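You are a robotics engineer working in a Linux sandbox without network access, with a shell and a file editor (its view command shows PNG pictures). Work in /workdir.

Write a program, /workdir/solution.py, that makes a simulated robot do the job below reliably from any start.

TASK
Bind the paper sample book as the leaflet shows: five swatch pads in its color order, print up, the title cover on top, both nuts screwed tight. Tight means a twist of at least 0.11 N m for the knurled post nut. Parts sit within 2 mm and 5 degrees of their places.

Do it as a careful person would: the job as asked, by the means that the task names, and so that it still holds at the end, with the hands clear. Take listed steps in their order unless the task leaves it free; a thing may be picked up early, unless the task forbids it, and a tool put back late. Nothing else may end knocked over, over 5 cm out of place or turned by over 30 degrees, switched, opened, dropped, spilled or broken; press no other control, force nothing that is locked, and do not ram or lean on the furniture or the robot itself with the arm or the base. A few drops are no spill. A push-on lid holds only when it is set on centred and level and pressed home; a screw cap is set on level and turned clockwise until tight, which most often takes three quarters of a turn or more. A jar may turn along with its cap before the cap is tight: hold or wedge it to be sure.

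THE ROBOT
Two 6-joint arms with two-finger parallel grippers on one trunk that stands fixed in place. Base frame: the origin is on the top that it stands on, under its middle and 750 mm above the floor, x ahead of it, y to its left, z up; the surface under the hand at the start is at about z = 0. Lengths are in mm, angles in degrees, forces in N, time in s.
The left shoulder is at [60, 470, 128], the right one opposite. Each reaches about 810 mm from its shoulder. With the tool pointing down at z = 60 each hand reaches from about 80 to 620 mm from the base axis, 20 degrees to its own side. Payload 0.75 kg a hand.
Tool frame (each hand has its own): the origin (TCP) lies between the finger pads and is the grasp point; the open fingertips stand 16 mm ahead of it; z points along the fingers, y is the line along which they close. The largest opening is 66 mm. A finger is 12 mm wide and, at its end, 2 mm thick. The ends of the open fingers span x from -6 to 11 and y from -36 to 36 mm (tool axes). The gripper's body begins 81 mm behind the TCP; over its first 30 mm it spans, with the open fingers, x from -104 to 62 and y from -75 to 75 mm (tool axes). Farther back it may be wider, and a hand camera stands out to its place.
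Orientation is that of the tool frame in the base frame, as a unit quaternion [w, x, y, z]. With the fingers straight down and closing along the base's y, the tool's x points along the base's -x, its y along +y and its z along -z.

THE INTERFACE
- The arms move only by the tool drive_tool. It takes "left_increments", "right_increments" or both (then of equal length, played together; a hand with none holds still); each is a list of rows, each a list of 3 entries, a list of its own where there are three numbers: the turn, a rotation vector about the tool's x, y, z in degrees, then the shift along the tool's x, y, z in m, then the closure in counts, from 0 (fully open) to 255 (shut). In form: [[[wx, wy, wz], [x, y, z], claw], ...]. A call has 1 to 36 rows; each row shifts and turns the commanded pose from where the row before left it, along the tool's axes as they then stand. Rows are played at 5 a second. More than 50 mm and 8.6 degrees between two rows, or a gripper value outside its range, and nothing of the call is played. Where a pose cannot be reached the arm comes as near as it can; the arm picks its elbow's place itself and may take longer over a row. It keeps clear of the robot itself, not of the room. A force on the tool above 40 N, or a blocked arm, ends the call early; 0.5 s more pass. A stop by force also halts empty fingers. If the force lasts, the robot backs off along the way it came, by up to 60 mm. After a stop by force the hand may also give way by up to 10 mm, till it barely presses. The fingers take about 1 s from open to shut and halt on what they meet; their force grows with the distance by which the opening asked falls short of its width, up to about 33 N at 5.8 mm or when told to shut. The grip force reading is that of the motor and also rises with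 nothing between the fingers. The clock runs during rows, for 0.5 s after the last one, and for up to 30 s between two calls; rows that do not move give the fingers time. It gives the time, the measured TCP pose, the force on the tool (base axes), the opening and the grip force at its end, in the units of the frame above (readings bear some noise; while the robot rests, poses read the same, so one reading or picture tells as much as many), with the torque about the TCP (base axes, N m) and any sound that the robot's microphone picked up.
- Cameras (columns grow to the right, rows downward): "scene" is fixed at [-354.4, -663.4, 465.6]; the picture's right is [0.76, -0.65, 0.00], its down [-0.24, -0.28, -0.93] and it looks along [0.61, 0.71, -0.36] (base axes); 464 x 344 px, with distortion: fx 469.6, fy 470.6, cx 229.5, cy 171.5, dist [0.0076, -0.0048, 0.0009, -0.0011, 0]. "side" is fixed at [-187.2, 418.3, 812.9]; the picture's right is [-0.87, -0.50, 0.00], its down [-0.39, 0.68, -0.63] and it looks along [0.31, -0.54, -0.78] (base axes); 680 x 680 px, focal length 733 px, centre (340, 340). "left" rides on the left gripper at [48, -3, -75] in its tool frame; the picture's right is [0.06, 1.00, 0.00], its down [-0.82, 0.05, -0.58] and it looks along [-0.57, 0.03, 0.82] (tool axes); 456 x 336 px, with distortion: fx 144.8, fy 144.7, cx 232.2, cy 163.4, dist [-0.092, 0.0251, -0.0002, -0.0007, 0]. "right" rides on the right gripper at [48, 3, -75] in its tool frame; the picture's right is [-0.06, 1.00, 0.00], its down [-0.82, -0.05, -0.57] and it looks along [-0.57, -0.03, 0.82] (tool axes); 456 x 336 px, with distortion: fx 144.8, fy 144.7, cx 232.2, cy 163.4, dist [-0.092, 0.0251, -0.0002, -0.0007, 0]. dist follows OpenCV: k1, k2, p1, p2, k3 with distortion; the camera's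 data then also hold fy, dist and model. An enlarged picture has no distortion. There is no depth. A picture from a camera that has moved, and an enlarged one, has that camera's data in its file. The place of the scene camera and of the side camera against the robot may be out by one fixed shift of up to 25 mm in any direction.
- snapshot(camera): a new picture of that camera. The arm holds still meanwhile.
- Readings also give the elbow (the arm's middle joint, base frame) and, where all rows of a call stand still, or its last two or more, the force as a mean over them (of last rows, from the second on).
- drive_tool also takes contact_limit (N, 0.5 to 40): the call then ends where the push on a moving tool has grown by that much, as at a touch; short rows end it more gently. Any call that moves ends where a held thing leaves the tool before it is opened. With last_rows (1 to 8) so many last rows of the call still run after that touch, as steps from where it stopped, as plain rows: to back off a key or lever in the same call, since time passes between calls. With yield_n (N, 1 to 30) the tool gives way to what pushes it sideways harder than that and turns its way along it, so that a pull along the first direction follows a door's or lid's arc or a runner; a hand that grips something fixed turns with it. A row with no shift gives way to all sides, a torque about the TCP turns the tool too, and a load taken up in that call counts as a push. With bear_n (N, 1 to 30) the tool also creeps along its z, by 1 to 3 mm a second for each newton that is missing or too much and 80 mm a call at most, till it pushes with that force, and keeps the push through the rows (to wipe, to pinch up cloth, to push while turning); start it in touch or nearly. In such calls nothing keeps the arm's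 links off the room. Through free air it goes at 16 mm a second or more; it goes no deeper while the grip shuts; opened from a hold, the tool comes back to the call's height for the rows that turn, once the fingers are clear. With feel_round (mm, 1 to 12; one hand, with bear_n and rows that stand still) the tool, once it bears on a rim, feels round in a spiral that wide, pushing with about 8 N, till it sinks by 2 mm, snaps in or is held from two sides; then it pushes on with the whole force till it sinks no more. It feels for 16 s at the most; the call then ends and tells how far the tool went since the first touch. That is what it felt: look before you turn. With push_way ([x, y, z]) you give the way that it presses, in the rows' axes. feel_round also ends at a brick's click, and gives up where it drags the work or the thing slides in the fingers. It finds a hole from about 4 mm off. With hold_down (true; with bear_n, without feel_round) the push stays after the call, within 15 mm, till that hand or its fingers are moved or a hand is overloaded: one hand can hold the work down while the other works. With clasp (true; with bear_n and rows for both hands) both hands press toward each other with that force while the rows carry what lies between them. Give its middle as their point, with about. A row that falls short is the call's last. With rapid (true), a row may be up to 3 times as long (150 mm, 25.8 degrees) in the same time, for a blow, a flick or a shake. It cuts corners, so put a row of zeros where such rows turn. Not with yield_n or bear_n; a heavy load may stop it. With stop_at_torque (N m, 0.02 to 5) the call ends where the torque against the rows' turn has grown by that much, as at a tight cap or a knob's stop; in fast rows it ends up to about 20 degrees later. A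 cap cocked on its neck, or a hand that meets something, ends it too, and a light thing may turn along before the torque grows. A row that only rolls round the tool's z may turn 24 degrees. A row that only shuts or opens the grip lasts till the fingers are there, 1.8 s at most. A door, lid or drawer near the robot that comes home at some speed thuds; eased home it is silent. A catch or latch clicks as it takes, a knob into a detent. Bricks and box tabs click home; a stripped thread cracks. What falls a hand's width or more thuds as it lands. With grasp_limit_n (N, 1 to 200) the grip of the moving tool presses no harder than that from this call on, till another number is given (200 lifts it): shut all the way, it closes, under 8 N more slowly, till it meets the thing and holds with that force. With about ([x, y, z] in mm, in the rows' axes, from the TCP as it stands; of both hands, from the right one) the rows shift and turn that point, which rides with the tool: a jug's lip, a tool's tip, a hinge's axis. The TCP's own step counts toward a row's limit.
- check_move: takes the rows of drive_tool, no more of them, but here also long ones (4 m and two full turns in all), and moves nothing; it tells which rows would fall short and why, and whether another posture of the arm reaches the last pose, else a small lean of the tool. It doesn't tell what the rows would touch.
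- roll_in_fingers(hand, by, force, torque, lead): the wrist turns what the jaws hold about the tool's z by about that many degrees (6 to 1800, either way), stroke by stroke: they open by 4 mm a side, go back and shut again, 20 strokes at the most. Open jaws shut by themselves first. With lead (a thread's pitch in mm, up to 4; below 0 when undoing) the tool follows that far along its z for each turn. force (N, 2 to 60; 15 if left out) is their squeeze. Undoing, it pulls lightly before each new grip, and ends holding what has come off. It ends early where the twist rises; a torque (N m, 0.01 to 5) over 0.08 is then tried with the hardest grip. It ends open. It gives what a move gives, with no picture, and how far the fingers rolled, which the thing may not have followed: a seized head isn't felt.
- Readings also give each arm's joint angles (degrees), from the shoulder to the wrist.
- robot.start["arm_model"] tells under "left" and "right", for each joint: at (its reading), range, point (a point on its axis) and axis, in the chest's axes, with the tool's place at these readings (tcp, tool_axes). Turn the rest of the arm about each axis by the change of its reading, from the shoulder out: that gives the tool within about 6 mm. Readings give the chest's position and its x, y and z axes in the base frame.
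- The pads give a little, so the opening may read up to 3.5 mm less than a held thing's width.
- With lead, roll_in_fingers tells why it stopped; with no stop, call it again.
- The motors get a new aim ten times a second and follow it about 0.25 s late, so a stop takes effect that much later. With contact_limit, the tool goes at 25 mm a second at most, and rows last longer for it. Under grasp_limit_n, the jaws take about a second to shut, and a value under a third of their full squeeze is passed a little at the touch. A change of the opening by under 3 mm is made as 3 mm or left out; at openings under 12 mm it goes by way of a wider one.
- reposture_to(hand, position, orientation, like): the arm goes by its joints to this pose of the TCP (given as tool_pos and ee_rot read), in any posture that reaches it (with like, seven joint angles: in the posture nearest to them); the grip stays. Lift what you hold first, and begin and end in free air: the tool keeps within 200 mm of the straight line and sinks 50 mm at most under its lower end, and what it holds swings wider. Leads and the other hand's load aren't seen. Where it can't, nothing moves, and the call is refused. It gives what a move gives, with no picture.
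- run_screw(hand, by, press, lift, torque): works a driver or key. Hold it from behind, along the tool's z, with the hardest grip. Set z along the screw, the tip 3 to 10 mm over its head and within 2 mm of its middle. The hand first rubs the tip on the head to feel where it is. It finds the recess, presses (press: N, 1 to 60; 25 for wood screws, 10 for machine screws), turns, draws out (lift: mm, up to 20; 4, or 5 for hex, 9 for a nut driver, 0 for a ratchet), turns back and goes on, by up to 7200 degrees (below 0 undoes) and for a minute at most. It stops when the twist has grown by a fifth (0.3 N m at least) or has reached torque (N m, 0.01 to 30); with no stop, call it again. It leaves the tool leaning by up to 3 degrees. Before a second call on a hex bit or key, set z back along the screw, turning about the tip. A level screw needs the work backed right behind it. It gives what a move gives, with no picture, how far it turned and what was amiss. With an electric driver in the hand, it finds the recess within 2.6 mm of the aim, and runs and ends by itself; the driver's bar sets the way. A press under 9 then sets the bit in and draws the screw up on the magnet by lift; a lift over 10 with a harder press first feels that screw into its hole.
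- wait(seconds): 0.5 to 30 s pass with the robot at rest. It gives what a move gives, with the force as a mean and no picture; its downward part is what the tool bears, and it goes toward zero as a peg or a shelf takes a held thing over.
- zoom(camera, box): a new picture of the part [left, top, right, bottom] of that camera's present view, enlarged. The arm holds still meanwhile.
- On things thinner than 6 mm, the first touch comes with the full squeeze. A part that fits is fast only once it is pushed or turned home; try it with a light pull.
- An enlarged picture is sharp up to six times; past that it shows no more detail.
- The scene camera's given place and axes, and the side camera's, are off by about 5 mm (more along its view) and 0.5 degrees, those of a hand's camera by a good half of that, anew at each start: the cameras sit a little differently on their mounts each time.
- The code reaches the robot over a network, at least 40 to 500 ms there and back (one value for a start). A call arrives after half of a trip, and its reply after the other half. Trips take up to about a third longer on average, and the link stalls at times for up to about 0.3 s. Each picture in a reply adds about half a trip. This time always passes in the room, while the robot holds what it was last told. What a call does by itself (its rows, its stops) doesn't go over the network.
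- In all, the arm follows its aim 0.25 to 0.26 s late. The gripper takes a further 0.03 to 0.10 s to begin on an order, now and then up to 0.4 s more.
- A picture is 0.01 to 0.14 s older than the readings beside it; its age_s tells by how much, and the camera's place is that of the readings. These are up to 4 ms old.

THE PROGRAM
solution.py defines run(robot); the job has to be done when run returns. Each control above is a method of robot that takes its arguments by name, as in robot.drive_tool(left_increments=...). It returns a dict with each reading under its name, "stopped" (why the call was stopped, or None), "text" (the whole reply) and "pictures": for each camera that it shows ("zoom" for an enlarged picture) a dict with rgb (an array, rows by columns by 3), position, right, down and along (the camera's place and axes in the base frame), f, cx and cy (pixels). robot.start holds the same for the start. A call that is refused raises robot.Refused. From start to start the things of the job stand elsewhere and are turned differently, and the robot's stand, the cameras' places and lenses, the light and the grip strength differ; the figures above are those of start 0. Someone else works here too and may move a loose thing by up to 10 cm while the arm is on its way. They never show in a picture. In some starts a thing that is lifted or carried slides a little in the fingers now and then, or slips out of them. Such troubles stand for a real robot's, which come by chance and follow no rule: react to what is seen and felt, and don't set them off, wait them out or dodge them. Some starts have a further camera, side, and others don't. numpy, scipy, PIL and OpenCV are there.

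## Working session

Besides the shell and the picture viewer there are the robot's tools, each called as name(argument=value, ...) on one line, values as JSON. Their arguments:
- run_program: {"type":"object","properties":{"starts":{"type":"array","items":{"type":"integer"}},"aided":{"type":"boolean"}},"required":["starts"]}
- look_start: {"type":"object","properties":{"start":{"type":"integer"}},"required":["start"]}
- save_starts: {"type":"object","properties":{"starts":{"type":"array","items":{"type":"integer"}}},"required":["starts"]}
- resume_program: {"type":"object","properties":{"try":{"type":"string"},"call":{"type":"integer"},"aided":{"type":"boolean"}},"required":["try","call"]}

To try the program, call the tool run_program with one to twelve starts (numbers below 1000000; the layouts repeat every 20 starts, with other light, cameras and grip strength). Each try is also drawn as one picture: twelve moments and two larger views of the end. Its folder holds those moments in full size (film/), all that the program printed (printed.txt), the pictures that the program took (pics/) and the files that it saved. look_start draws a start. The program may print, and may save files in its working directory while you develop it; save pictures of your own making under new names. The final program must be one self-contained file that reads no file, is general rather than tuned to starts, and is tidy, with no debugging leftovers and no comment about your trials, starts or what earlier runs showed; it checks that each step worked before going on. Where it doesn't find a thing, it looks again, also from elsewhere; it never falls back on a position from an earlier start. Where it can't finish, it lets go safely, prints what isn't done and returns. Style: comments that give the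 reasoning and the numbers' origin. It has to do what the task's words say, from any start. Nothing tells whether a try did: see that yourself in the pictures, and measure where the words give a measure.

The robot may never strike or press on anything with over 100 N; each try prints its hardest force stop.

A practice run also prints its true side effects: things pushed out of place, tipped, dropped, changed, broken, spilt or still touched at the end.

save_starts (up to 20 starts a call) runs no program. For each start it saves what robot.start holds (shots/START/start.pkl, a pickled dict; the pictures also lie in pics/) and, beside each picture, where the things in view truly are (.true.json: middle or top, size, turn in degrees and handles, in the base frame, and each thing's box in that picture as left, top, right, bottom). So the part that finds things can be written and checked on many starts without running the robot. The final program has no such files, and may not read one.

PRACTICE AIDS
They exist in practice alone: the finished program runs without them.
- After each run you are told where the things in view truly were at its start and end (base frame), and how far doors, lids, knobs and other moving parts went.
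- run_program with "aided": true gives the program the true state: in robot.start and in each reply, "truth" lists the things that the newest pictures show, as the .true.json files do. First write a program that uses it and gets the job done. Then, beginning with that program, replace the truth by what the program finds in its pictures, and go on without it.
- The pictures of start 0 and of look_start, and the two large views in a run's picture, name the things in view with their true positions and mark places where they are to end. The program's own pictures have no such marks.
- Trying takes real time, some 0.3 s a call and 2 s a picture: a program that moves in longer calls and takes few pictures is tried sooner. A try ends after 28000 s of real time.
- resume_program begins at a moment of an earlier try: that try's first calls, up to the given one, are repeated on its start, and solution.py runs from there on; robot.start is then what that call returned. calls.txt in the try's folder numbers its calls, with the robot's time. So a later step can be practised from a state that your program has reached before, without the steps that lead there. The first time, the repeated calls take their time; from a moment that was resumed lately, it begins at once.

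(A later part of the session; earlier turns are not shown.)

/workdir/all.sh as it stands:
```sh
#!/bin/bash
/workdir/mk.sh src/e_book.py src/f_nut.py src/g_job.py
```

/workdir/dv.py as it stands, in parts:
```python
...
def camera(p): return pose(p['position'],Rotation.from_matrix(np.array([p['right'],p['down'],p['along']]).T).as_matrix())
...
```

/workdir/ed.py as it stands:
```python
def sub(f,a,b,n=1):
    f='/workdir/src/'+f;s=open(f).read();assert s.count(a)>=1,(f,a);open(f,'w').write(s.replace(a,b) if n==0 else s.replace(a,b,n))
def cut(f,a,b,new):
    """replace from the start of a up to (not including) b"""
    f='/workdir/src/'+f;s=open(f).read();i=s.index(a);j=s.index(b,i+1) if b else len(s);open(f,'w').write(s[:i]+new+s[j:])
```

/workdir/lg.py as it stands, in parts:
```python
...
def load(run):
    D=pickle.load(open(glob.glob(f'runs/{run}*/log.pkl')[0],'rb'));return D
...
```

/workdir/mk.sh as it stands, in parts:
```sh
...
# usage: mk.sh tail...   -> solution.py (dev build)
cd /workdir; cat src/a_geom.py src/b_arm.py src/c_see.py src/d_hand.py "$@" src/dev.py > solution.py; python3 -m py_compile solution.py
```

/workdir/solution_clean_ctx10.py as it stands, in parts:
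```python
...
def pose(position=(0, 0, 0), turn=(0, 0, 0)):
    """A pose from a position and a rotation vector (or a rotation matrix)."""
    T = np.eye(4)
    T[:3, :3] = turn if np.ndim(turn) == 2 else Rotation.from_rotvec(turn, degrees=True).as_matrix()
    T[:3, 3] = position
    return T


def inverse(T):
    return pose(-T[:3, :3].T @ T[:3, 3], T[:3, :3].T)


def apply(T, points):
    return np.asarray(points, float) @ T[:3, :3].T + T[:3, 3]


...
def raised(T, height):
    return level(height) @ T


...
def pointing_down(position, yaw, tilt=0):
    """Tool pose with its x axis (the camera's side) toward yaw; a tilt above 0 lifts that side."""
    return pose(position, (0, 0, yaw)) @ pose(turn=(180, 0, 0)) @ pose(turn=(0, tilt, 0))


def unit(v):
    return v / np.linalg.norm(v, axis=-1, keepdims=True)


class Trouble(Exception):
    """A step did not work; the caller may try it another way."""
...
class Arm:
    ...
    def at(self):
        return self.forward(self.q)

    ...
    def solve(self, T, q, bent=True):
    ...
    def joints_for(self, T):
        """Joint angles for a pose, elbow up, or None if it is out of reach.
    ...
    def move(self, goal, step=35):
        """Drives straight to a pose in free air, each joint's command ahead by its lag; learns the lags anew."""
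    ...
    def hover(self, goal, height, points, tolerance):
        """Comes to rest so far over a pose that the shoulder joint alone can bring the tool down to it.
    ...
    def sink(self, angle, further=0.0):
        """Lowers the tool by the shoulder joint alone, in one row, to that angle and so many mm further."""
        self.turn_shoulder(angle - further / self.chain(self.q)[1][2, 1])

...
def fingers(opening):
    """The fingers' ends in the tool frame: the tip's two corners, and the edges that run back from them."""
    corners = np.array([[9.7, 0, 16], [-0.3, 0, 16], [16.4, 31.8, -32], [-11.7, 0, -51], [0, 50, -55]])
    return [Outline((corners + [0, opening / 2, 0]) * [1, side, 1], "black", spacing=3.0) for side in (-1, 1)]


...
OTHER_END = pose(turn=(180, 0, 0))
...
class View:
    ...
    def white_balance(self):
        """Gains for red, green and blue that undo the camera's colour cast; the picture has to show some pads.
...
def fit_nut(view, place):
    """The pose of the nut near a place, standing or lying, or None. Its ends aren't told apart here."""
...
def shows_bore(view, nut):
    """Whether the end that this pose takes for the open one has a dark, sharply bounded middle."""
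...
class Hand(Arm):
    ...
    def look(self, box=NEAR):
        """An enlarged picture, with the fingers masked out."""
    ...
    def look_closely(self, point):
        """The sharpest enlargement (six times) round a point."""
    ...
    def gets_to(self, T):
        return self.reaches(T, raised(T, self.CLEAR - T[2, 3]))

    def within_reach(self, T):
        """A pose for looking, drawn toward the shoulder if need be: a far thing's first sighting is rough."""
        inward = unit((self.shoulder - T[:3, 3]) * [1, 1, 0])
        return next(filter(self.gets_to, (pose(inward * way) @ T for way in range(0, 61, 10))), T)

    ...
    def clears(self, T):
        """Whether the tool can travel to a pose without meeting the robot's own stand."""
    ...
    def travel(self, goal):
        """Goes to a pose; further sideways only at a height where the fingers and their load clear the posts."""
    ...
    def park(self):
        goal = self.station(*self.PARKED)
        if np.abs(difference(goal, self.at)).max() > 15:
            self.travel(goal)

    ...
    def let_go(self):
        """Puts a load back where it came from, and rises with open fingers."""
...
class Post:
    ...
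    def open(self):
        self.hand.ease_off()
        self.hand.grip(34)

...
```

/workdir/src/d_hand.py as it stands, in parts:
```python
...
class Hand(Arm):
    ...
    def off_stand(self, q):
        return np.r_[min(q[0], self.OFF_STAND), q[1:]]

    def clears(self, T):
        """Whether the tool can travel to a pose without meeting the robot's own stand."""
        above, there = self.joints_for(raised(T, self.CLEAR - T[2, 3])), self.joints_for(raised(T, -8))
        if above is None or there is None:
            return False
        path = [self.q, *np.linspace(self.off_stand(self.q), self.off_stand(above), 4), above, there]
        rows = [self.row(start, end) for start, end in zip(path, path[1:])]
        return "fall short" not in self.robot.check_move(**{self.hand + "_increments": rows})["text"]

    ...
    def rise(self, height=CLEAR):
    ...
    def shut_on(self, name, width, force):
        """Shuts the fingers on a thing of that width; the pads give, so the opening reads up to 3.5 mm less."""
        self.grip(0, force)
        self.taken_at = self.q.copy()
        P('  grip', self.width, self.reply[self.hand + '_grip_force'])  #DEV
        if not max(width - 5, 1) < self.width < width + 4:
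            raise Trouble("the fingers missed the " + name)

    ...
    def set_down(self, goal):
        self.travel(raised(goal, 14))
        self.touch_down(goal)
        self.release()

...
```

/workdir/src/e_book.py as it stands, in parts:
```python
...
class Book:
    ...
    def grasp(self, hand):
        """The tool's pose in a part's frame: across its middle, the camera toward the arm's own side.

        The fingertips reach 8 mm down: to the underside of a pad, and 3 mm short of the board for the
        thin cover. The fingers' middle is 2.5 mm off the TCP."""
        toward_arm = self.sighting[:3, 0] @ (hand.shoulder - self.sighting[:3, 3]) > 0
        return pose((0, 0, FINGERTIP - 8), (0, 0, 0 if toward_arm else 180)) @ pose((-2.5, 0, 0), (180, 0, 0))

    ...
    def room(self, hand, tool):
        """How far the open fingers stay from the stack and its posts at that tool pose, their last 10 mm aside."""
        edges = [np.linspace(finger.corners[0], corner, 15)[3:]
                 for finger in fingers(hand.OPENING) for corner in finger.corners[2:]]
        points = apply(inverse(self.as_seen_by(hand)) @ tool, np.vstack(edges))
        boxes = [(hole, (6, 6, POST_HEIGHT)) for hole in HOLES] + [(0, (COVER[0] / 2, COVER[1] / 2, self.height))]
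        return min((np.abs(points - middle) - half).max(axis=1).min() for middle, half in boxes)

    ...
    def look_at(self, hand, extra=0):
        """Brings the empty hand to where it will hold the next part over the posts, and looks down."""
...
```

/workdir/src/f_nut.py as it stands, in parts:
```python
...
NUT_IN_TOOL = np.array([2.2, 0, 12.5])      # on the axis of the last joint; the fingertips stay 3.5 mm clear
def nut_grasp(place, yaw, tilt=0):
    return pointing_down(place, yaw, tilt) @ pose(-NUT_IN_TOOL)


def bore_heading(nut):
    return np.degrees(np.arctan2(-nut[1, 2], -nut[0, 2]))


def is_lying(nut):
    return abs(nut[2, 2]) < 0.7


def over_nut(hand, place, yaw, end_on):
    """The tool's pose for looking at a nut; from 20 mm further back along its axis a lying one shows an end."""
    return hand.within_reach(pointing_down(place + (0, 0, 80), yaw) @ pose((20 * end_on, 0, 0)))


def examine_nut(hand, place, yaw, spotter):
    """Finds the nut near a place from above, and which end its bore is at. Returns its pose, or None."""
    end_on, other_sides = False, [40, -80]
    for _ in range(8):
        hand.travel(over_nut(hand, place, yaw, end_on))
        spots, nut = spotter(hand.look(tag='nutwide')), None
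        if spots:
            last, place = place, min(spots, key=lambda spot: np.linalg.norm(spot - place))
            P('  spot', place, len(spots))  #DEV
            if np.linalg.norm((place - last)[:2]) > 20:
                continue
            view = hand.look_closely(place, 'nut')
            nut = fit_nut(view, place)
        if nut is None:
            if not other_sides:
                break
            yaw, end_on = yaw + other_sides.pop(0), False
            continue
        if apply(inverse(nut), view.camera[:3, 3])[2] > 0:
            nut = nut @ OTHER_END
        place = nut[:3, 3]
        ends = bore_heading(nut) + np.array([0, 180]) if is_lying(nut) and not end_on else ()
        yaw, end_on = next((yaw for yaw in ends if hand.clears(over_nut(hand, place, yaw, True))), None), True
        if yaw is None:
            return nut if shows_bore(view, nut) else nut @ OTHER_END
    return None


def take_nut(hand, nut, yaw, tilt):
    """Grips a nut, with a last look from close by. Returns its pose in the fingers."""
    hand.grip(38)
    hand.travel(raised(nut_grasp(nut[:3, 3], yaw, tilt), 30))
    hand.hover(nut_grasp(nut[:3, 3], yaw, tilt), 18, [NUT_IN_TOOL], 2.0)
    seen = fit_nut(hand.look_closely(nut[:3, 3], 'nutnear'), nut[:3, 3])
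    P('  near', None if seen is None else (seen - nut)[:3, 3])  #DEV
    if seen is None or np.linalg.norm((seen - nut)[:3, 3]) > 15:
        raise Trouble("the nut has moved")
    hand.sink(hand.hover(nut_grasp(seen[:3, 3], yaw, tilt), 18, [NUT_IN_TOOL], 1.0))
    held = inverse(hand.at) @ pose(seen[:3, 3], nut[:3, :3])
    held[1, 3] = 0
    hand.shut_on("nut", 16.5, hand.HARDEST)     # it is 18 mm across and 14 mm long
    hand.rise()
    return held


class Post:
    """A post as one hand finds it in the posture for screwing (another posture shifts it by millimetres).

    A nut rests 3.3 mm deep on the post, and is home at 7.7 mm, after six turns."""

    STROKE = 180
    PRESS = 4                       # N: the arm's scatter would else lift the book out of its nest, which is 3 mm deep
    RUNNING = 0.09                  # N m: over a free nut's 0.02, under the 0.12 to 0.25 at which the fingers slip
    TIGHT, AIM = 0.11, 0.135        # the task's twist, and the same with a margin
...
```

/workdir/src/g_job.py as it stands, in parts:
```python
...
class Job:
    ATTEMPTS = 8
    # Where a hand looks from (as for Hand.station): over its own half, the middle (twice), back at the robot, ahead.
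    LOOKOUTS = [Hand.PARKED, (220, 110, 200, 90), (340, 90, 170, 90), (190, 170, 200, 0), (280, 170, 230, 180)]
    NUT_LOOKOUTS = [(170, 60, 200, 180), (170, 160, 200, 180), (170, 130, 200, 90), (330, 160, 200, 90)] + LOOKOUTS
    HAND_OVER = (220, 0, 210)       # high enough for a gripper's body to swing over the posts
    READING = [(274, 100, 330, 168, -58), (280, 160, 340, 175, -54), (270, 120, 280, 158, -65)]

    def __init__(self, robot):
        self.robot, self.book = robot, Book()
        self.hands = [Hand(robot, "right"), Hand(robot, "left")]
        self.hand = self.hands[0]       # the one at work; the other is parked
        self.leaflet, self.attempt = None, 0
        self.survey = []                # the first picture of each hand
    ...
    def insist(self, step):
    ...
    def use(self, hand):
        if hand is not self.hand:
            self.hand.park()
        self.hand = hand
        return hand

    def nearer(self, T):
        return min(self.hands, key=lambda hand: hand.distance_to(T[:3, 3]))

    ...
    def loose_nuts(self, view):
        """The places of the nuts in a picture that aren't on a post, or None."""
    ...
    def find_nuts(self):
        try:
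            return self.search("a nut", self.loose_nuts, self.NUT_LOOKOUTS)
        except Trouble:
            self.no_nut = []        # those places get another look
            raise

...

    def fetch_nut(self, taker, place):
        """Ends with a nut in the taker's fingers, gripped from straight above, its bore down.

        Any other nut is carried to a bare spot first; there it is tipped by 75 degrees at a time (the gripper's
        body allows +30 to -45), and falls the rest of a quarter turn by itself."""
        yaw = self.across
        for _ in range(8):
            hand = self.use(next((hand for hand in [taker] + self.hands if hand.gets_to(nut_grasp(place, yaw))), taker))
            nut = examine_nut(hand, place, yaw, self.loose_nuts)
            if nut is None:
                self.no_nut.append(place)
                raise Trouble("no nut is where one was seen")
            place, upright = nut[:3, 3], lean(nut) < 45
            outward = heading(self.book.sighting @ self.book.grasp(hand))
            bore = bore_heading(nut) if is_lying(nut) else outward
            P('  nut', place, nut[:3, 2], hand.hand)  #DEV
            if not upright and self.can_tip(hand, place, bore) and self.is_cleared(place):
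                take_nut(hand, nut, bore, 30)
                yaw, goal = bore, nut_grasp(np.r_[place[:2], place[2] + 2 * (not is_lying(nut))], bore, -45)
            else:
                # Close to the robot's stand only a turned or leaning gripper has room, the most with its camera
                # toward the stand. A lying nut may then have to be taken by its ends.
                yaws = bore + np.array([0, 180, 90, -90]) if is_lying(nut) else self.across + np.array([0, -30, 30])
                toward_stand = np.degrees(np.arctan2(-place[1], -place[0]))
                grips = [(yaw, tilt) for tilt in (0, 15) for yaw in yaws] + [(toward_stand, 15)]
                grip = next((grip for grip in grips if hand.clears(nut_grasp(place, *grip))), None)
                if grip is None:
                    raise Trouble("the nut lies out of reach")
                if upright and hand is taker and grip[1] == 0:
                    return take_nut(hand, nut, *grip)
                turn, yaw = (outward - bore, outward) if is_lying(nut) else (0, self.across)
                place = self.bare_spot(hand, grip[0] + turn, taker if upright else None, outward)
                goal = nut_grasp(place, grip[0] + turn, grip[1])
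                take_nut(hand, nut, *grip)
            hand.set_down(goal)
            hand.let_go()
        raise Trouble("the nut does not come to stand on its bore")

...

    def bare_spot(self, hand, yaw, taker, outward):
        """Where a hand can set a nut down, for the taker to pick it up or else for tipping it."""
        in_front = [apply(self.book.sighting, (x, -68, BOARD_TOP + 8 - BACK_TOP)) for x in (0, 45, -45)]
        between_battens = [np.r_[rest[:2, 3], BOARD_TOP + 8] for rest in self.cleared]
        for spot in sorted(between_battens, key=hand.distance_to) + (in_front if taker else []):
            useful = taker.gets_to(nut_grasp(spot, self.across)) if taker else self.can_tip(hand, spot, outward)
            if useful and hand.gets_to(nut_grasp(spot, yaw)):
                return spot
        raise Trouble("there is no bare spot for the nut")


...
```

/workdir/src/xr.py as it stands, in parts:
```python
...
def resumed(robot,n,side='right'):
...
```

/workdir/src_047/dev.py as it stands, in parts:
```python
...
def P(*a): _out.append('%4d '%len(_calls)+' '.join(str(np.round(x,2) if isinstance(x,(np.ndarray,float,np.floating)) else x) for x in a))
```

View /workdir/v/m1.jpg

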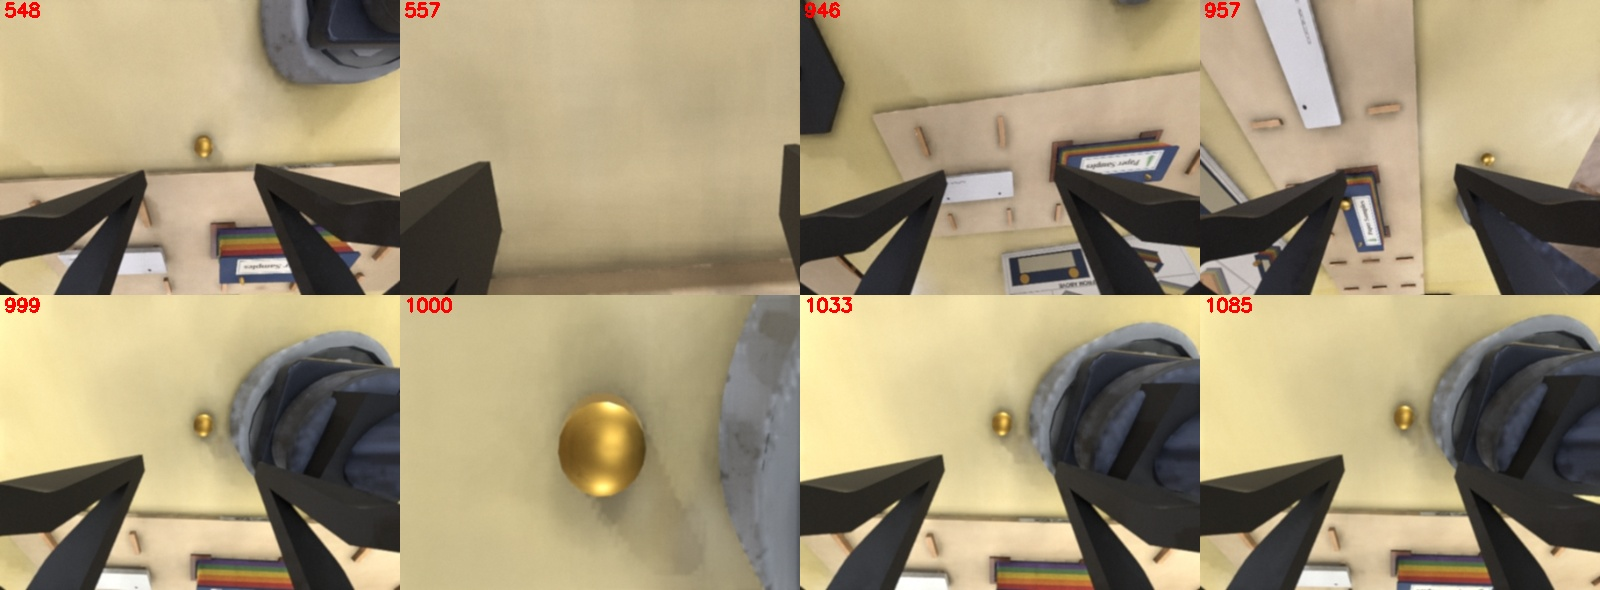

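```bash
cd /workdir && cp -r src src_055 && python3 - <<'E'
from ed import *
cut('f_nut.py','def over_nut','def take_nut','''def over_nut(hand, place, yaw, end_on):
    """A free pose for looking at a nut, or None; from 20 mm further back along its axis a lying one shows an end."""
    T = hand.within_reach(pointing_down(place + (0, 0, 80), yaw) @ pose((20 * end_on, 0, 0)))
    from_stand = unit(place * [1, 1, 0])
    return next(filter(hand.clears, (pose(from_stand * way) @ T for way in (0, 20, 40))), None)


def examine_nut(hand, place, yaw, spotter):
    """Finds the nut near a place from above, and which end its bore is at. Returns its pose, or None."""
    sides, found = [(yaw + turn, False) for turn in (0, 40, -40)], None
    for _ in range(8):
        if not sides:
            break
        yaw, end_on = sides.pop(0)
        station = over_nut(hand, place, yaw, end_on)
        if station is None:
            continue
        hand.travel(station)
        spots = spotter(hand.look(tag='nutwide'))
        if not spots:
            continue
        last, place = place, min(spots, key=lambda spot: np.linalg.norm(spot - place))
        P('  spot', place, len(spots))  #DEV
        if np.linalg.norm((place - last)[:2]) > 20:
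            sides.insert(0, (yaw, False))
            continue
        view = hand.look_closely(place, 'nut')
        nut = fit_nut(view, place)
        if nut is None:
            continue
        if apply(inverse(nut), view.camera[:3, 3])[2] > 0:
            nut = nut @ OTHER_END
        found, place = nut if shows_bore(view, nut) else nut @ OTHER_END, nut[:3, 3]
        sides = [(bore_heading(nut) + turn, True) for turn in (0, 180) if is_lying(nut) and not end_on]
    return found


def free_grip(hand, place, yaws):
    """The first grip on a nut, as (yaw, tilt), for which there is room; or None.

    Close to the robot's stand the gripper has to lean away from it, and the fingers to close along its foot."""
    toward_stand = np.degrees(np.arctan2(-place[1], -place[0]))
    grips = [(yaw, tilt) for tilt in (0, 15) for yaw in yaws]
    for turn in (0, -15, 15):
        grips += [(toward_stand + turn, 15), (toward_stand + turn + 180, -30)]
    return next((grip for grip in grips if hand.clears(nut_grasp(place, *grip))), None)


''')
sub('f_nut.py','''    hand.grip(38)
    hand.travel(raised(nut_grasp''','''    hand.travel(raised(nut_grasp''')
sub('g_job.py','''            hand = self.use(next((hand for hand in [taker] + self.hands if hand.gets_to(nut_grasp(place, yaw))), taker))
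''','''            hand = self.use(self.fetcher(taker, nut_grasp(place, yaw)))
''')
sub('g_job.py','''    def fetch_nut(self''','''    def fetcher(self, taker, grasp):
        """The taker, if it gets there; beside the robot's stand (x under 70) only the hand on that side has room."""
        able = [hand for hand in [taker] + self.hands if grasp[0, 3] > 70 and hand.gets_to(grasp)]
        return able[0] if able else self.nearer(grasp)

    def fetch_nut(self''')
cut('g_job.py','                # Close to the robot','                if upright and hand is taker','''                # A lying nut can also be taken by its ends.
                yaws = bore + np.array([0, 180, 90, -90]) if is_lying(nut) else self.across + np.array([0, -30, 30])
                grip = free_grip(hand, place, yaws)
                P('  free grip', grip)  #DEV
                if grip is None:
                    continue
''')
sub('g_job.py','''            if not upright and self.can_tip''','''            hand.grip(38)
            if not upright and self.can_tip''')
sub('g_job.py','the nut does not come to stand on its bore','the nut cannot be taken with its bore down')
sub('g_job.py','''    NUT_LOOKOUTS = [(170, 60, 200, 180), (170, 160, 200, 180), (170, 130, 200, 90), (330, 160, 200, 90)] + LOOKOUTS
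''','''    NUT_LOOKOUTS = [(170, 60, 200, 180), (170, 160, 200, 180), (170, 130, 200, 90), (40, 180, 200, 105),
                    (330, 160, 200, 90)] + LOOKOUTS
''')
E
cat > src/y1.py <<'E'

def nuts(robot):
    r=robot.snapshot(camera='side' if 'side' in _cams else 'right');P('TRUE',[(t['centre'],t['yaw'],t['tilt']) for t in r['truth'] if 'nut' in t['name'] and 'centre' in t])
_cams=[]
def run(robot):
    job=resumed(robot,803)
    for h in job.hands:
        job.use(h);h.travel(h.station(*h.PARKED));h.gains=h.look().white_balance();job.book.look_at(h)
        T=h.station(*job.NUT_LOOKOUTS[3]);P(h.joints_for(T));h.travel(T);P('LOOKOUT',job.loose_nuts(h.look(tag='search')))
    job.nuts=job.find_nuts();P(job.nuts)
    job.insist(lambda again: job.fetch_nut(job.hands[1], job.nuts[0]))
    nuts(robot)
    job.hand.let_go();job.hand.park()
E
./mk.sh src/e_book.py src/f_nut.py src/g_job.py src/xr.py src/y1.py
```

```text
(no output)
```

resume_program(try="055_start803", call=892, aided=true)

```text
start 803: the program crashed; ended at 2083 s after 307 calls; force stops 0; side effects: none; picture: runs/058_start803/film.png
truly, at the start (base frame, mm): purple swatch pad middle [322.0, 240.0, 24.0], turned -87.0 degrees; green swatch pad middle [152.0, 231.0, 24.0], turned -87.0 degrees; yellow swatch pad middle [178.0, -219.0, 24.0], turned -87.0 degrees; orange swatch pad middle [348.0, -209.0, 24.0], turned 93.0 degrees; red swatch pad middle [237.0, 236.0, 24.0], turned 93.0 degrees; title cover middle [335.0, 16.0, 21.0], turned -87.0 degrees; knurled post nut middle [137.0, 15.0, 19.0], turned 62.0 degrees; knurled post nut middle [99.0, -87.0, 7.0], turned 170.0 degrees; back cover middle [225.0, 10.0, 38.0], turned -87.0 degrees; sample book board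 middle [250.0, 11.0, 10.0], turned -87.0 degrees; white swatch pad middle [263.0, -214.0, 24.0], turned -87.0 degrees; leaflet middle [545.0, 53.0, 133.0], turned -81.0 degrees; tied bouquet middle [513.0, 672.0, 221.0], turned -90.0 degrees; glass jar middle [497.0, 665.0, 79.0], turned -90.0 degrees
truly, at the end (base frame, mm): purple swatch pad middle [225.0, 11.0, 18.0], turned -88.0 degrees; green swatch pad middle [225.0, 10.0, 26.0], turned -87.0 degrees; yellow swatch pad middle [225.0, 11.0, 34.0], turned -87.0 degrees; orange swatch pad middle [225.0, 11.0, 42.0], turned -87.0 degrees; red swatch pad middle [225.0, 11.0, 50.0], turned -87.0 degrees; title cover middle [226.0, 11.0, 56.0], turned -87.0 degrees; knurled post nut middle [243.0, -37.0, 64.0], turned 155.0 degrees; knurled post nut middle [11.0, -74.0, 7.0], turned 168.0 degrees; back cover middle [225.0, 10.0, 38.0], turned -87.0 degrees; sample book board middle [250.0, 11.0, 10.0], turned -87.0 degrees; white swatch pad middle [263.0, -213.0, 24.0], turned -87.0 degrees; leaflet middle [545.0, 53.0, 133.0], turned -81.0 degrees
A step has to be done again: the right arm was stopped: it fell short
A step has to be done again: the right arm was stopped: it fell short
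A step has to be done again: the right arm was stopped: it fell short
A step has to be done again: the right arm was stopped: it fell short
A step has to be done again: the right arm was stopped: it fell short
A step has to be done again: the right arm was stopped: it fell short
A step has to be done again: the right arm was stopped: it fell short
A step has to be done again: the right arm was stopped: it fell short
Traceback (most recent call last):
  File "solution.py", line 1869, in run
    _run(log)
    ~~~~^^^^^
  File "solution.py", line 1844, in run
    job.insist(lambda again: job.fetch_nut(job.hands[1], job.nuts[0]))
    ~~~~~~~~~~^^^^^^^^^^^^^^^^^^^^^^^^^^^^^^^^^^^^^^^^^^^^^^^^^^^^^^^^
  File "solution.py", line 1571, in insist
    raise Trouble("no success in %d attempts" % self.ATTEMPTS)
<run_path>.Trouble: no success in 8 attempts
```

```bash
cd /workdir && cp solution_clean_ctx10.py solution.py; R=$(ls -d runs/* | tail -1); echo $R; grep -v -E "touch|track|nut at|centred|  roll|    in |    find" $R/trace.txt | cut -c1-220 | head -90
```

```text
runs/058_start803
  12 [ 95.   -11.8  108.35  -1.59  84.77  19.97]
  18 LOOKOUT [array([ 27.24317129, -67.57692786,  13.        ])]
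  32 [ 94.17 -12.41 108.93  -0.37  83.76  19.13]
  38 LOOKOUT None
  66 [array([ 35.82351472, -78.30915623,  13.        ])]
  73   spot [ 17.18 -67.6   13.  ] 1
  81   spot [ 16.15 -67.69  13.  ] 1
  83     nutfit 0.93
  83     bore 0 1.11
  83   nut [ 18.14 -66.84   6.56] [-0.   -0.01  1.  ] right
  91   free grip (np.float64(105.18607787548477), 15)
  98 TROUBLE the right arm was stopped: it fell short
 108   spot [ 17.24 -67.99  13.  ] 1
 116   spot [ 16.15 -67.94  13.  ] 1
 118     nutfit 0.94
 118     bore 0 1.12
 118   nut [ 18.21 -66.94   6.08] [-0.   -0.01  1.  ] right
 126   free grip (np.float64(105.21425771434109), 15)
 133 TROUBLE the right arm was stopped: it fell short
 143   spot [ 17.13 -67.73  13.  ] 1
 151   spot [ 16.22 -67.59  13.  ] 1
 153     nutfit 0.89
 153     bore 0 1.15
 153   nut [ 18.27 -66.54   6.27] [-0.   -0.01  1.  ] right
 161   free grip (np.float64(105.35729876369747), 15)
 168 TROUBLE the right arm was stopped: it fell short
 178   spot [ 17.28 -67.57  13.  ] 1
 186   spot [ 16.12 -67.36  13.  ] 1
 188     nutfit 0.92
 188     bore 0 1.16
 188   nut [ 18.4  -66.34   6.17] [-0.   -0.01  1.  ] right
 196   free grip (np.float64(105.50536138808873), 15)
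 203 TROUBLE the right arm was stopped: it fell short
 213   spot [ 17.26 -68.14  13.  ] 1
 221   spot [ 16.   -67.37  13.  ] 1
 223     nutfit 0.94
 223     bore 0 1.14
 223   nut [ 18.37 -66.5    6.65] [-0.   -0.01  1.  ] right
 231   free grip (np.float64(105.43948982651669), 15)
 238 TROUBLE the right arm was stopped: it fell short
 248   spot [ 17.09 -68.02  13.  ] 1
 256   spot [ 16.02 -67.51  13.  ] 1
 258     nutfit 0.93
 258     bore 0 1.12
 258   nut [ 18.01 -66.75   6.52] [-0.   -0.01  1.  ] right
 266   free grip (np.float64(105.10165702113355), 15)
 273 TROUBLE the right arm was stopped: it fell short
 283   spot [ 16.86 -67.74  13.  ] 1
 291   spot [ 16.04 -67.56  13.  ] 1
 293     nutfit 0.91
 293     bore 0 1.09
 293   nut [ 17.99 -66.66   6.58] [-0.   -0.01  1.  ] right
 301   free grip (np.float64(105.10268797816437), 15)
 308 TROUBLE the right arm was stopped: it fell short
 318   spot [ 17.41 -67.91  13.  ] 1
 326   spot [ 16.13 -67.4   13.  ] 1
 328     nutfit 0.95
 328     bore 0 1.12
 328   nut [ 18.24 -66.54   6.75] [-0.   -0.01  1.  ] right
 336   free grip (np.float64(105.33159475993833), 15)
 343 TROUBLE the right arm was stopped: it fell short
```

```bash
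cd /workdir && python3 - <<'E'
import pickle,numpy as np
L=pickle.load(open('runs/058_start803/log.pkl','rb'))
for i,(n,k,r) in enumerate(L['calls'][:102]):
    if i>=83 and n=='drive_tool': print(i,len(k['right_increments']),r['right_tool_pos'],r['right_joint angles'],r['right_wrist_force'], [l for l in r['text'].split('\n') if 'reach' in l])
    if i==97: print(np.round([x[1] for x in k['right_increments']],4))
E
```

```text
83 3 [23.5, -86.3, 87.9] [96.5, 11.5, 0.0, 102.7, -2.2, 67.7, 92.1] [-1.1, 1.7, 2.1] []
91 5 [26.1, -88.1, 115.5] [96.4, 9.0, 0.0, 100.5, -2.6, 72.0, 92.1] [0.9, -1.4, -4.2] []
92 7 [136.2, -93.1, 113.8] [80.0, 9.6, 0.0, 99.9, -3.0, 72.5, 92.3] [-2.1, -8.1, -2.1] []
93 16 [125.4, -75.4, 119.5] [80.0, 2.4, 0.0, 109.6, 1.3, 53.6, 168.4] [0.8, 8.0, 0.3] []
94 7 [20.7, -74.6, 108.4] [95.2, 3.9, 0.0, 109.7, 1.1, 54.1, 168.8] [1.0, -7.5, -1.3] []
95 5 [23.2, -71.4, 50.2] [94.6, 9.3, 0.0, 115.2, 1.9, 42.2, 167.4] [-0.5, 1.9, 3.6] []
96 4 [18.7, -67.5, 45.1] [95.0, 9.3, 0.0, 117.1, 3.0, 37.4, 166.4] [-0.3, 4.5, 1.1] []
97 9 [18.7, -67.3, 45.1] [95.0, 9.3, 0.0, 117.1, 2.8, 37.3, 165.6] [-1.1, 1.5, -1.1] ["right hand out of reach, approached as far as the arm can: row 1 (row 1: the arm would meet the robot's body; short by 13.0 mm and 2.0 degrees)"]
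[[ 0.0126  0.0105 -0.0147]
 [ 0.      0.      0.    ]
 [-0.0062 -0.0042  0.0095]
 [-0.0054 -0.0034  0.0081]
 [-0.0042 -0.0025  0.0062]
 [-0.0022 -0.0013  0.0032]
 [ 0.      0.      0.    ]
 [ 0.      0.      0.    ]
 [ 0.0059  0.0022 -0.0085]]
98 8 [19.5, -67.2, 131.3] [95.1, 0.4, 0.0, 110.4, 1.6, 50.9, 167.1] [-0.6, -0.9, -5.5] []
99 3 [19.7, -67.3, 132.4] [95.1, 0.2, 0.0, 110.4, 1.6, 50.9, 167.1] [0.4, 1.2, -3.0] []
101 7 [126.4, -71.0, 128.1] [79.9, 0.7, 0.0, 110.7, 1.7, 50.4, 167.2] [-1.7, -7.8, -2.6] []
```

```bash
cd /workdir && python3 - <<'E'
from ed import *
cut('d_hand.py','    def clears(self, T):','        rows = [self.row','''    def clears(self, T, run_up=False):
        """Whether the tool can travel to a pose, and make a run-up there, without meeting the robot's own stand."""
        above, there = self.joints_for(raised(T, self.CLEAR - T[2, 3])), self.joints_for(raised(T, -8))
        if above is None or there is None:
            return False
        swung = self.solve(raised(T, 10), there) - 1.3 * run_up * self.RUN_UP
        path = [self.q, *np.linspace(self.off_stand(self.q), self.off_stand(above), 4), above, swung, there]
''')
cut('f_nut.py','def free_grip','class Post','''def free_grip(hand, place, yaws):
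    """The first grip on a nut, as (yaw, tilt), for which there is room; or None.

    Close to the robot's stand the gripper has to lean away from it, and the fingers to close along its foot."""
    grips = [(yaw, 0) for yaw in yaws]
    for yaw in np.degrees(np.arctan2(place[1], place[0])) + np.array([0, -15, 15]):
        grips += [(yaw + 180, 15), (yaw, -30)]
    return next(((yaw, tilt) for yaw, tilt in grips if hand.clears(nut_grasp(place, yaw, tilt), tilt == 0)), None)


def take_nut(hand, nut, yaw, tilt):
    """Grips a nut, with a last look from close by. Returns its pose in the fingers."""
    grasp = nut_grasp(nut[:3, 3], yaw, tilt)
    roomy = hand.clears(grasp, run_up=True)
    hand.travel(raised(grasp, 30))
    if roomy:
        hand.hover(grasp, 18, [NUT_IN_TOOL], 2.0)
    seen = fit_nut(hand.look_closely(nut[:3, 3], 'nutnear'), nut[:3, 3])
    P('  near', None if seen is None else (seen - nut)[:3, 3], roomy)  #DEV
    if seen is None or np.linalg.norm((seen - nut)[:3, 3]) > 15:
        raise Trouble("the nut has moved")
    grasp = nut_grasp(seen[:3, 3], yaw, tilt)
    if roomy:
        hand.sink(hand.hover(grasp, 18, [NUT_IN_TOOL], 1.0))
    else:
        for height in (18, 9, 0):       # good to 3 mm, which will do for carrying it
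            hand.move(raised(grasp, height), step=10)
            P('    in', apply(inverse(grasp), hand.at[:3, 3]), hand.force)  #DEV
    held = inverse(hand.at) @ pose(seen[:3, 3], nut[:3, :3])
    held[1, 3] = 0
    hand.shut_on("nut", 16.5, hand.HARDEST)     # it is 18 mm across and 14 mm long
    hand.rise()
    return held


''')
sub('g_job.py','''                place = self.bare_spot(hand, grip[0] + turn, taker if upright else None, outward)
                goal = nut_grasp(place, grip[0] + turn, grip[1])
''','''                turned = grip[0] + turn, grip[1]
                place = self.bare_spot(hand, turned, taker if upright else None, outward)
                goal = nut_grasp(place, *turned)
''')
sub('g_job.py','def bare_spot(self, hand, yaw, taker, outward)','def bare_spot(self, hand, grip, taker, outward)')
sub('g_job.py','if useful and hand.gets_to(nut_grasp(spot, yaw)):','if useful and hand.gets_to(nut_grasp(spot, *grip)):')
E
cat > src/y1.py <<'E'

def nuts(robot):
    r=robot.snapshot(camera='right');P('TRUE',[(t['centre'],t['yaw'],t['tilt']) for t in r['truth'] if 'nut' in t['name'] and 'centre' in t])
def run(robot):
    job=resumed(robot,803)
    for h in job.hands:
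        job.use(h);h.travel(h.station(*h.PARKED));h.gains=h.look().white_balance();job.book.look_at(h)
    R,L=job.hands
    for taker,new in (L,(20,72)),(R,(8,-78)),(R,(-25,-85)),(R,(30,-105)),(R,(60,-50)),(L,(72,0)),(R,None):
        P('FETCH',taker.hand)
        job.insist(lambda again: job.fetch_nut(taker, job.find_nuts()[0]))
        nuts(robot)
        if new:
            h=job.hand;place=np.array([*new,7.]);grip=free_grip(h,place,[job.across]);P('PUT',new,grip)
            try: h.set_down(nut_grasp(place,*grip))
            except Exception as e: P('PUT FAILED',e)
            h.let_go();nuts(robot)
    job.hand.let_go();job.hand.park()
E
./mk.sh src/e_book.py src/f_nut.py src/g_job.py src/xr.py src/y1.py
```

```text
(no output)
```

resume_program(try="055_start803", call=892, aided=true)

```text
start 803: the program crashed; ended at 1794 s after 78 calls; force stops 0; side effects: none; picture: runs/059_start803/film.png
truly, at the start (base frame, mm): purple swatch pad middle [322.0, 240.0, 24.0], turned -87.0 degrees; green swatch pad middle [152.0, 231.0, 24.0], turned -87.0 degrees; yellow swatch pad middle [178.0, -219.0, 24.0], turned -87.0 degrees; orange swatch pad middle [348.0, -209.0, 24.0], turned 93.0 degrees; red swatch pad middle [237.0, 236.0, 24.0], turned 93.0 degrees; title cover middle [335.0, 16.0, 21.0], turned -87.0 degrees; knurled post nut middle [137.0, 15.0, 19.0], turned 62.0 degrees; knurled post nut middle [99.0, -87.0, 7.0], turned 170.0 degrees; back cover middle [225.0, 10.0, 38.0], turned -87.0 degrees; sample book board middle [250.0, 11.0, 10.0], turned -87.0 degrees; white swatch pad middle [263.0, -214.0, 24.0], turned -87.0 degrees; leaflet middle [545.0, 53.0, 133.0], turned -81.0 degrees; tied bouquet middle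 [513.0, 672.0, 221.0], turned -90.0 degrees; glass jar middle [497.0, 665.0, 79.0], turned -90.0 degrees
truly, at the end (base frame, mm): purple swatch pad middle [225.0, 11.0, 18.0], turned -88.0 degrees; green swatch pad middle [225.0, 10.0, 26.0], turned -87.0 degrees; yellow swatch pad middle [225.0, 11.0, 34.0], turned -87.0 degrees; orange swatch pad middle [225.0, 11.0, 42.0], turned -87.0 degrees; red swatch pad middle [225.0, 11.0, 50.0], turned -87.0 degrees; title cover middle [226.0, 11.0, 56.0], turned -87.0 degrees; knurled post nut middle [243.0, -37.0, 64.0], turned 155.0 degrees; knurled post nut middle [14.0, -75.0, 7.0], turned 166.0 degrees; back cover middle [225.0, 10.0, 38.0], turned -87.0 degrees; sample book board middle [250.0, 11.0, 10.0], turned -87.0 degrees; white swatch pad middle [263.0, -213.0, 24.0], turned -87.0 degrees; leaflet middle [545.0, 53.0, 133.0], turned -81.0 degrees
A step has to be done again: the right arm was stopped: it fell short
While putting a thing back: the right arm was stopped: it fell short
Traceback (most recent call last):
  File "solution.py", line 1575, in insist
    return step(self.attempt > 0)
  File "solution.py", line 1854, in <lambda>
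    job.insist(lambda again: job.fetch_nut(taker, job.find_nuts()[0]))
                             ~~~~~~~~~~~~~^^^^^^^^^^^^^^^^^^^^^^^^^^^
  File "solution.py", line 1792, in fetch_nut
    take_nut(hand, nut, *grip)
    ~~~~~~~~^^^^^^^^^^^^^^^^^^
  File "solution.py", line 1389, in take_nut
    hand.rise()
    ~~~~~~~~~^^
  File "solution.py", line 900, in rise
    self.move(self.within_reach(raised(self.at, way)), step=15)
    ~~~~~~~~~^^^^^^^^^^^^^^^^^^^^^^^^^^^^^^^^^^^^^^^^^^^^^^^^^^
  File "solution.py", line 229, in move
    self.play_through(commands + commands[-1:])
    ~~~~~~~~~~~~~~~~~^^^^^^^^^^^^^^^^^^^^^^^^^^
  File "solution.py", line 198, in play_through
    raise Trouble("the %s arm was stopped: %s" % (self.hand, stopped))
<run_path>.Trouble: the right arm was stopped: it fell short

During handling of the above exception, another exception occurred:

Traceback (most recent call last):
  File "solution.py", line 1884, in run
    _run(log)
    ~~~~^^^^^
  File "solution.py", line 1854, in run
    job.insist(lambda again: job.fetch_nut(taker, job.find_nuts()[0]))
    ~~~~~~~~~~^^^^^^^^^^^^^^^^^^^^^^^^^^^^^^^^^^^^^^^^^^^^^^^^^^^^^^^^
  File "solution.py", line 1579, in insist
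    self.hand.let_go()
    ~~~~~~~~~~~~~~~~^^
  File "solution.py", line 933, in let_go
    self.rise()
    ~~~~~~~~~^^
  File "solution.py", line 900, in rise
    self.move(self.within_reach(raised(self.at, way)), step=15)
    ~~~~~~~~~^^^^^^^^^^^^^^^^^^^^^^^^^^^^^^^^^^^^^^^^^^^^^^^^^^
  File "solution.py", line 229, in move
    self.play_through(commands + commands[-1:])
    ~~~~~~~~~~~~~~~~~^^^^^^^^^^^^^^^^^^^^^^^^^^
  File "solution.py", line 198, in play_through
    raise Trouble("the %s arm was stopped: %s" % (self.hand, stopped))
<run_path>.Trouble: the right arm was stopped: it fell short
```

```bash
cd /workdir && cp solution_clean_ctx10.py solution.py; R=$(ls -d runs/* | tail -1); echo $R; grep -v -E "touch|track|nut at|centred|  roll|    find|nutfit|spot|bore|hover" $R/trace.txt | cut -c1-160 | head -150
```

```text
runs/059_start803
  26 FETCH left
  71   nut [ 18.49 -66.49   6.41] [-0.   -0.01  1.  ] right
  76   free grip (np.float64(105.53975523548606), 15)
  85   near [-6.84 -1.93  2.05] False
  86     in [  4.62   0.97 -18.36] [0.3 2.3 2.7]
  87     in [ 1.01 -0.19 -8.04] [0.5 1.5 2.8]
  88     in [ 0.32  0.52 -1.39] [-0.6  1.5  3.8]
  89   grip 16.8 22.8
  90 TROUBLE the right arm was stopped: it fell short
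```

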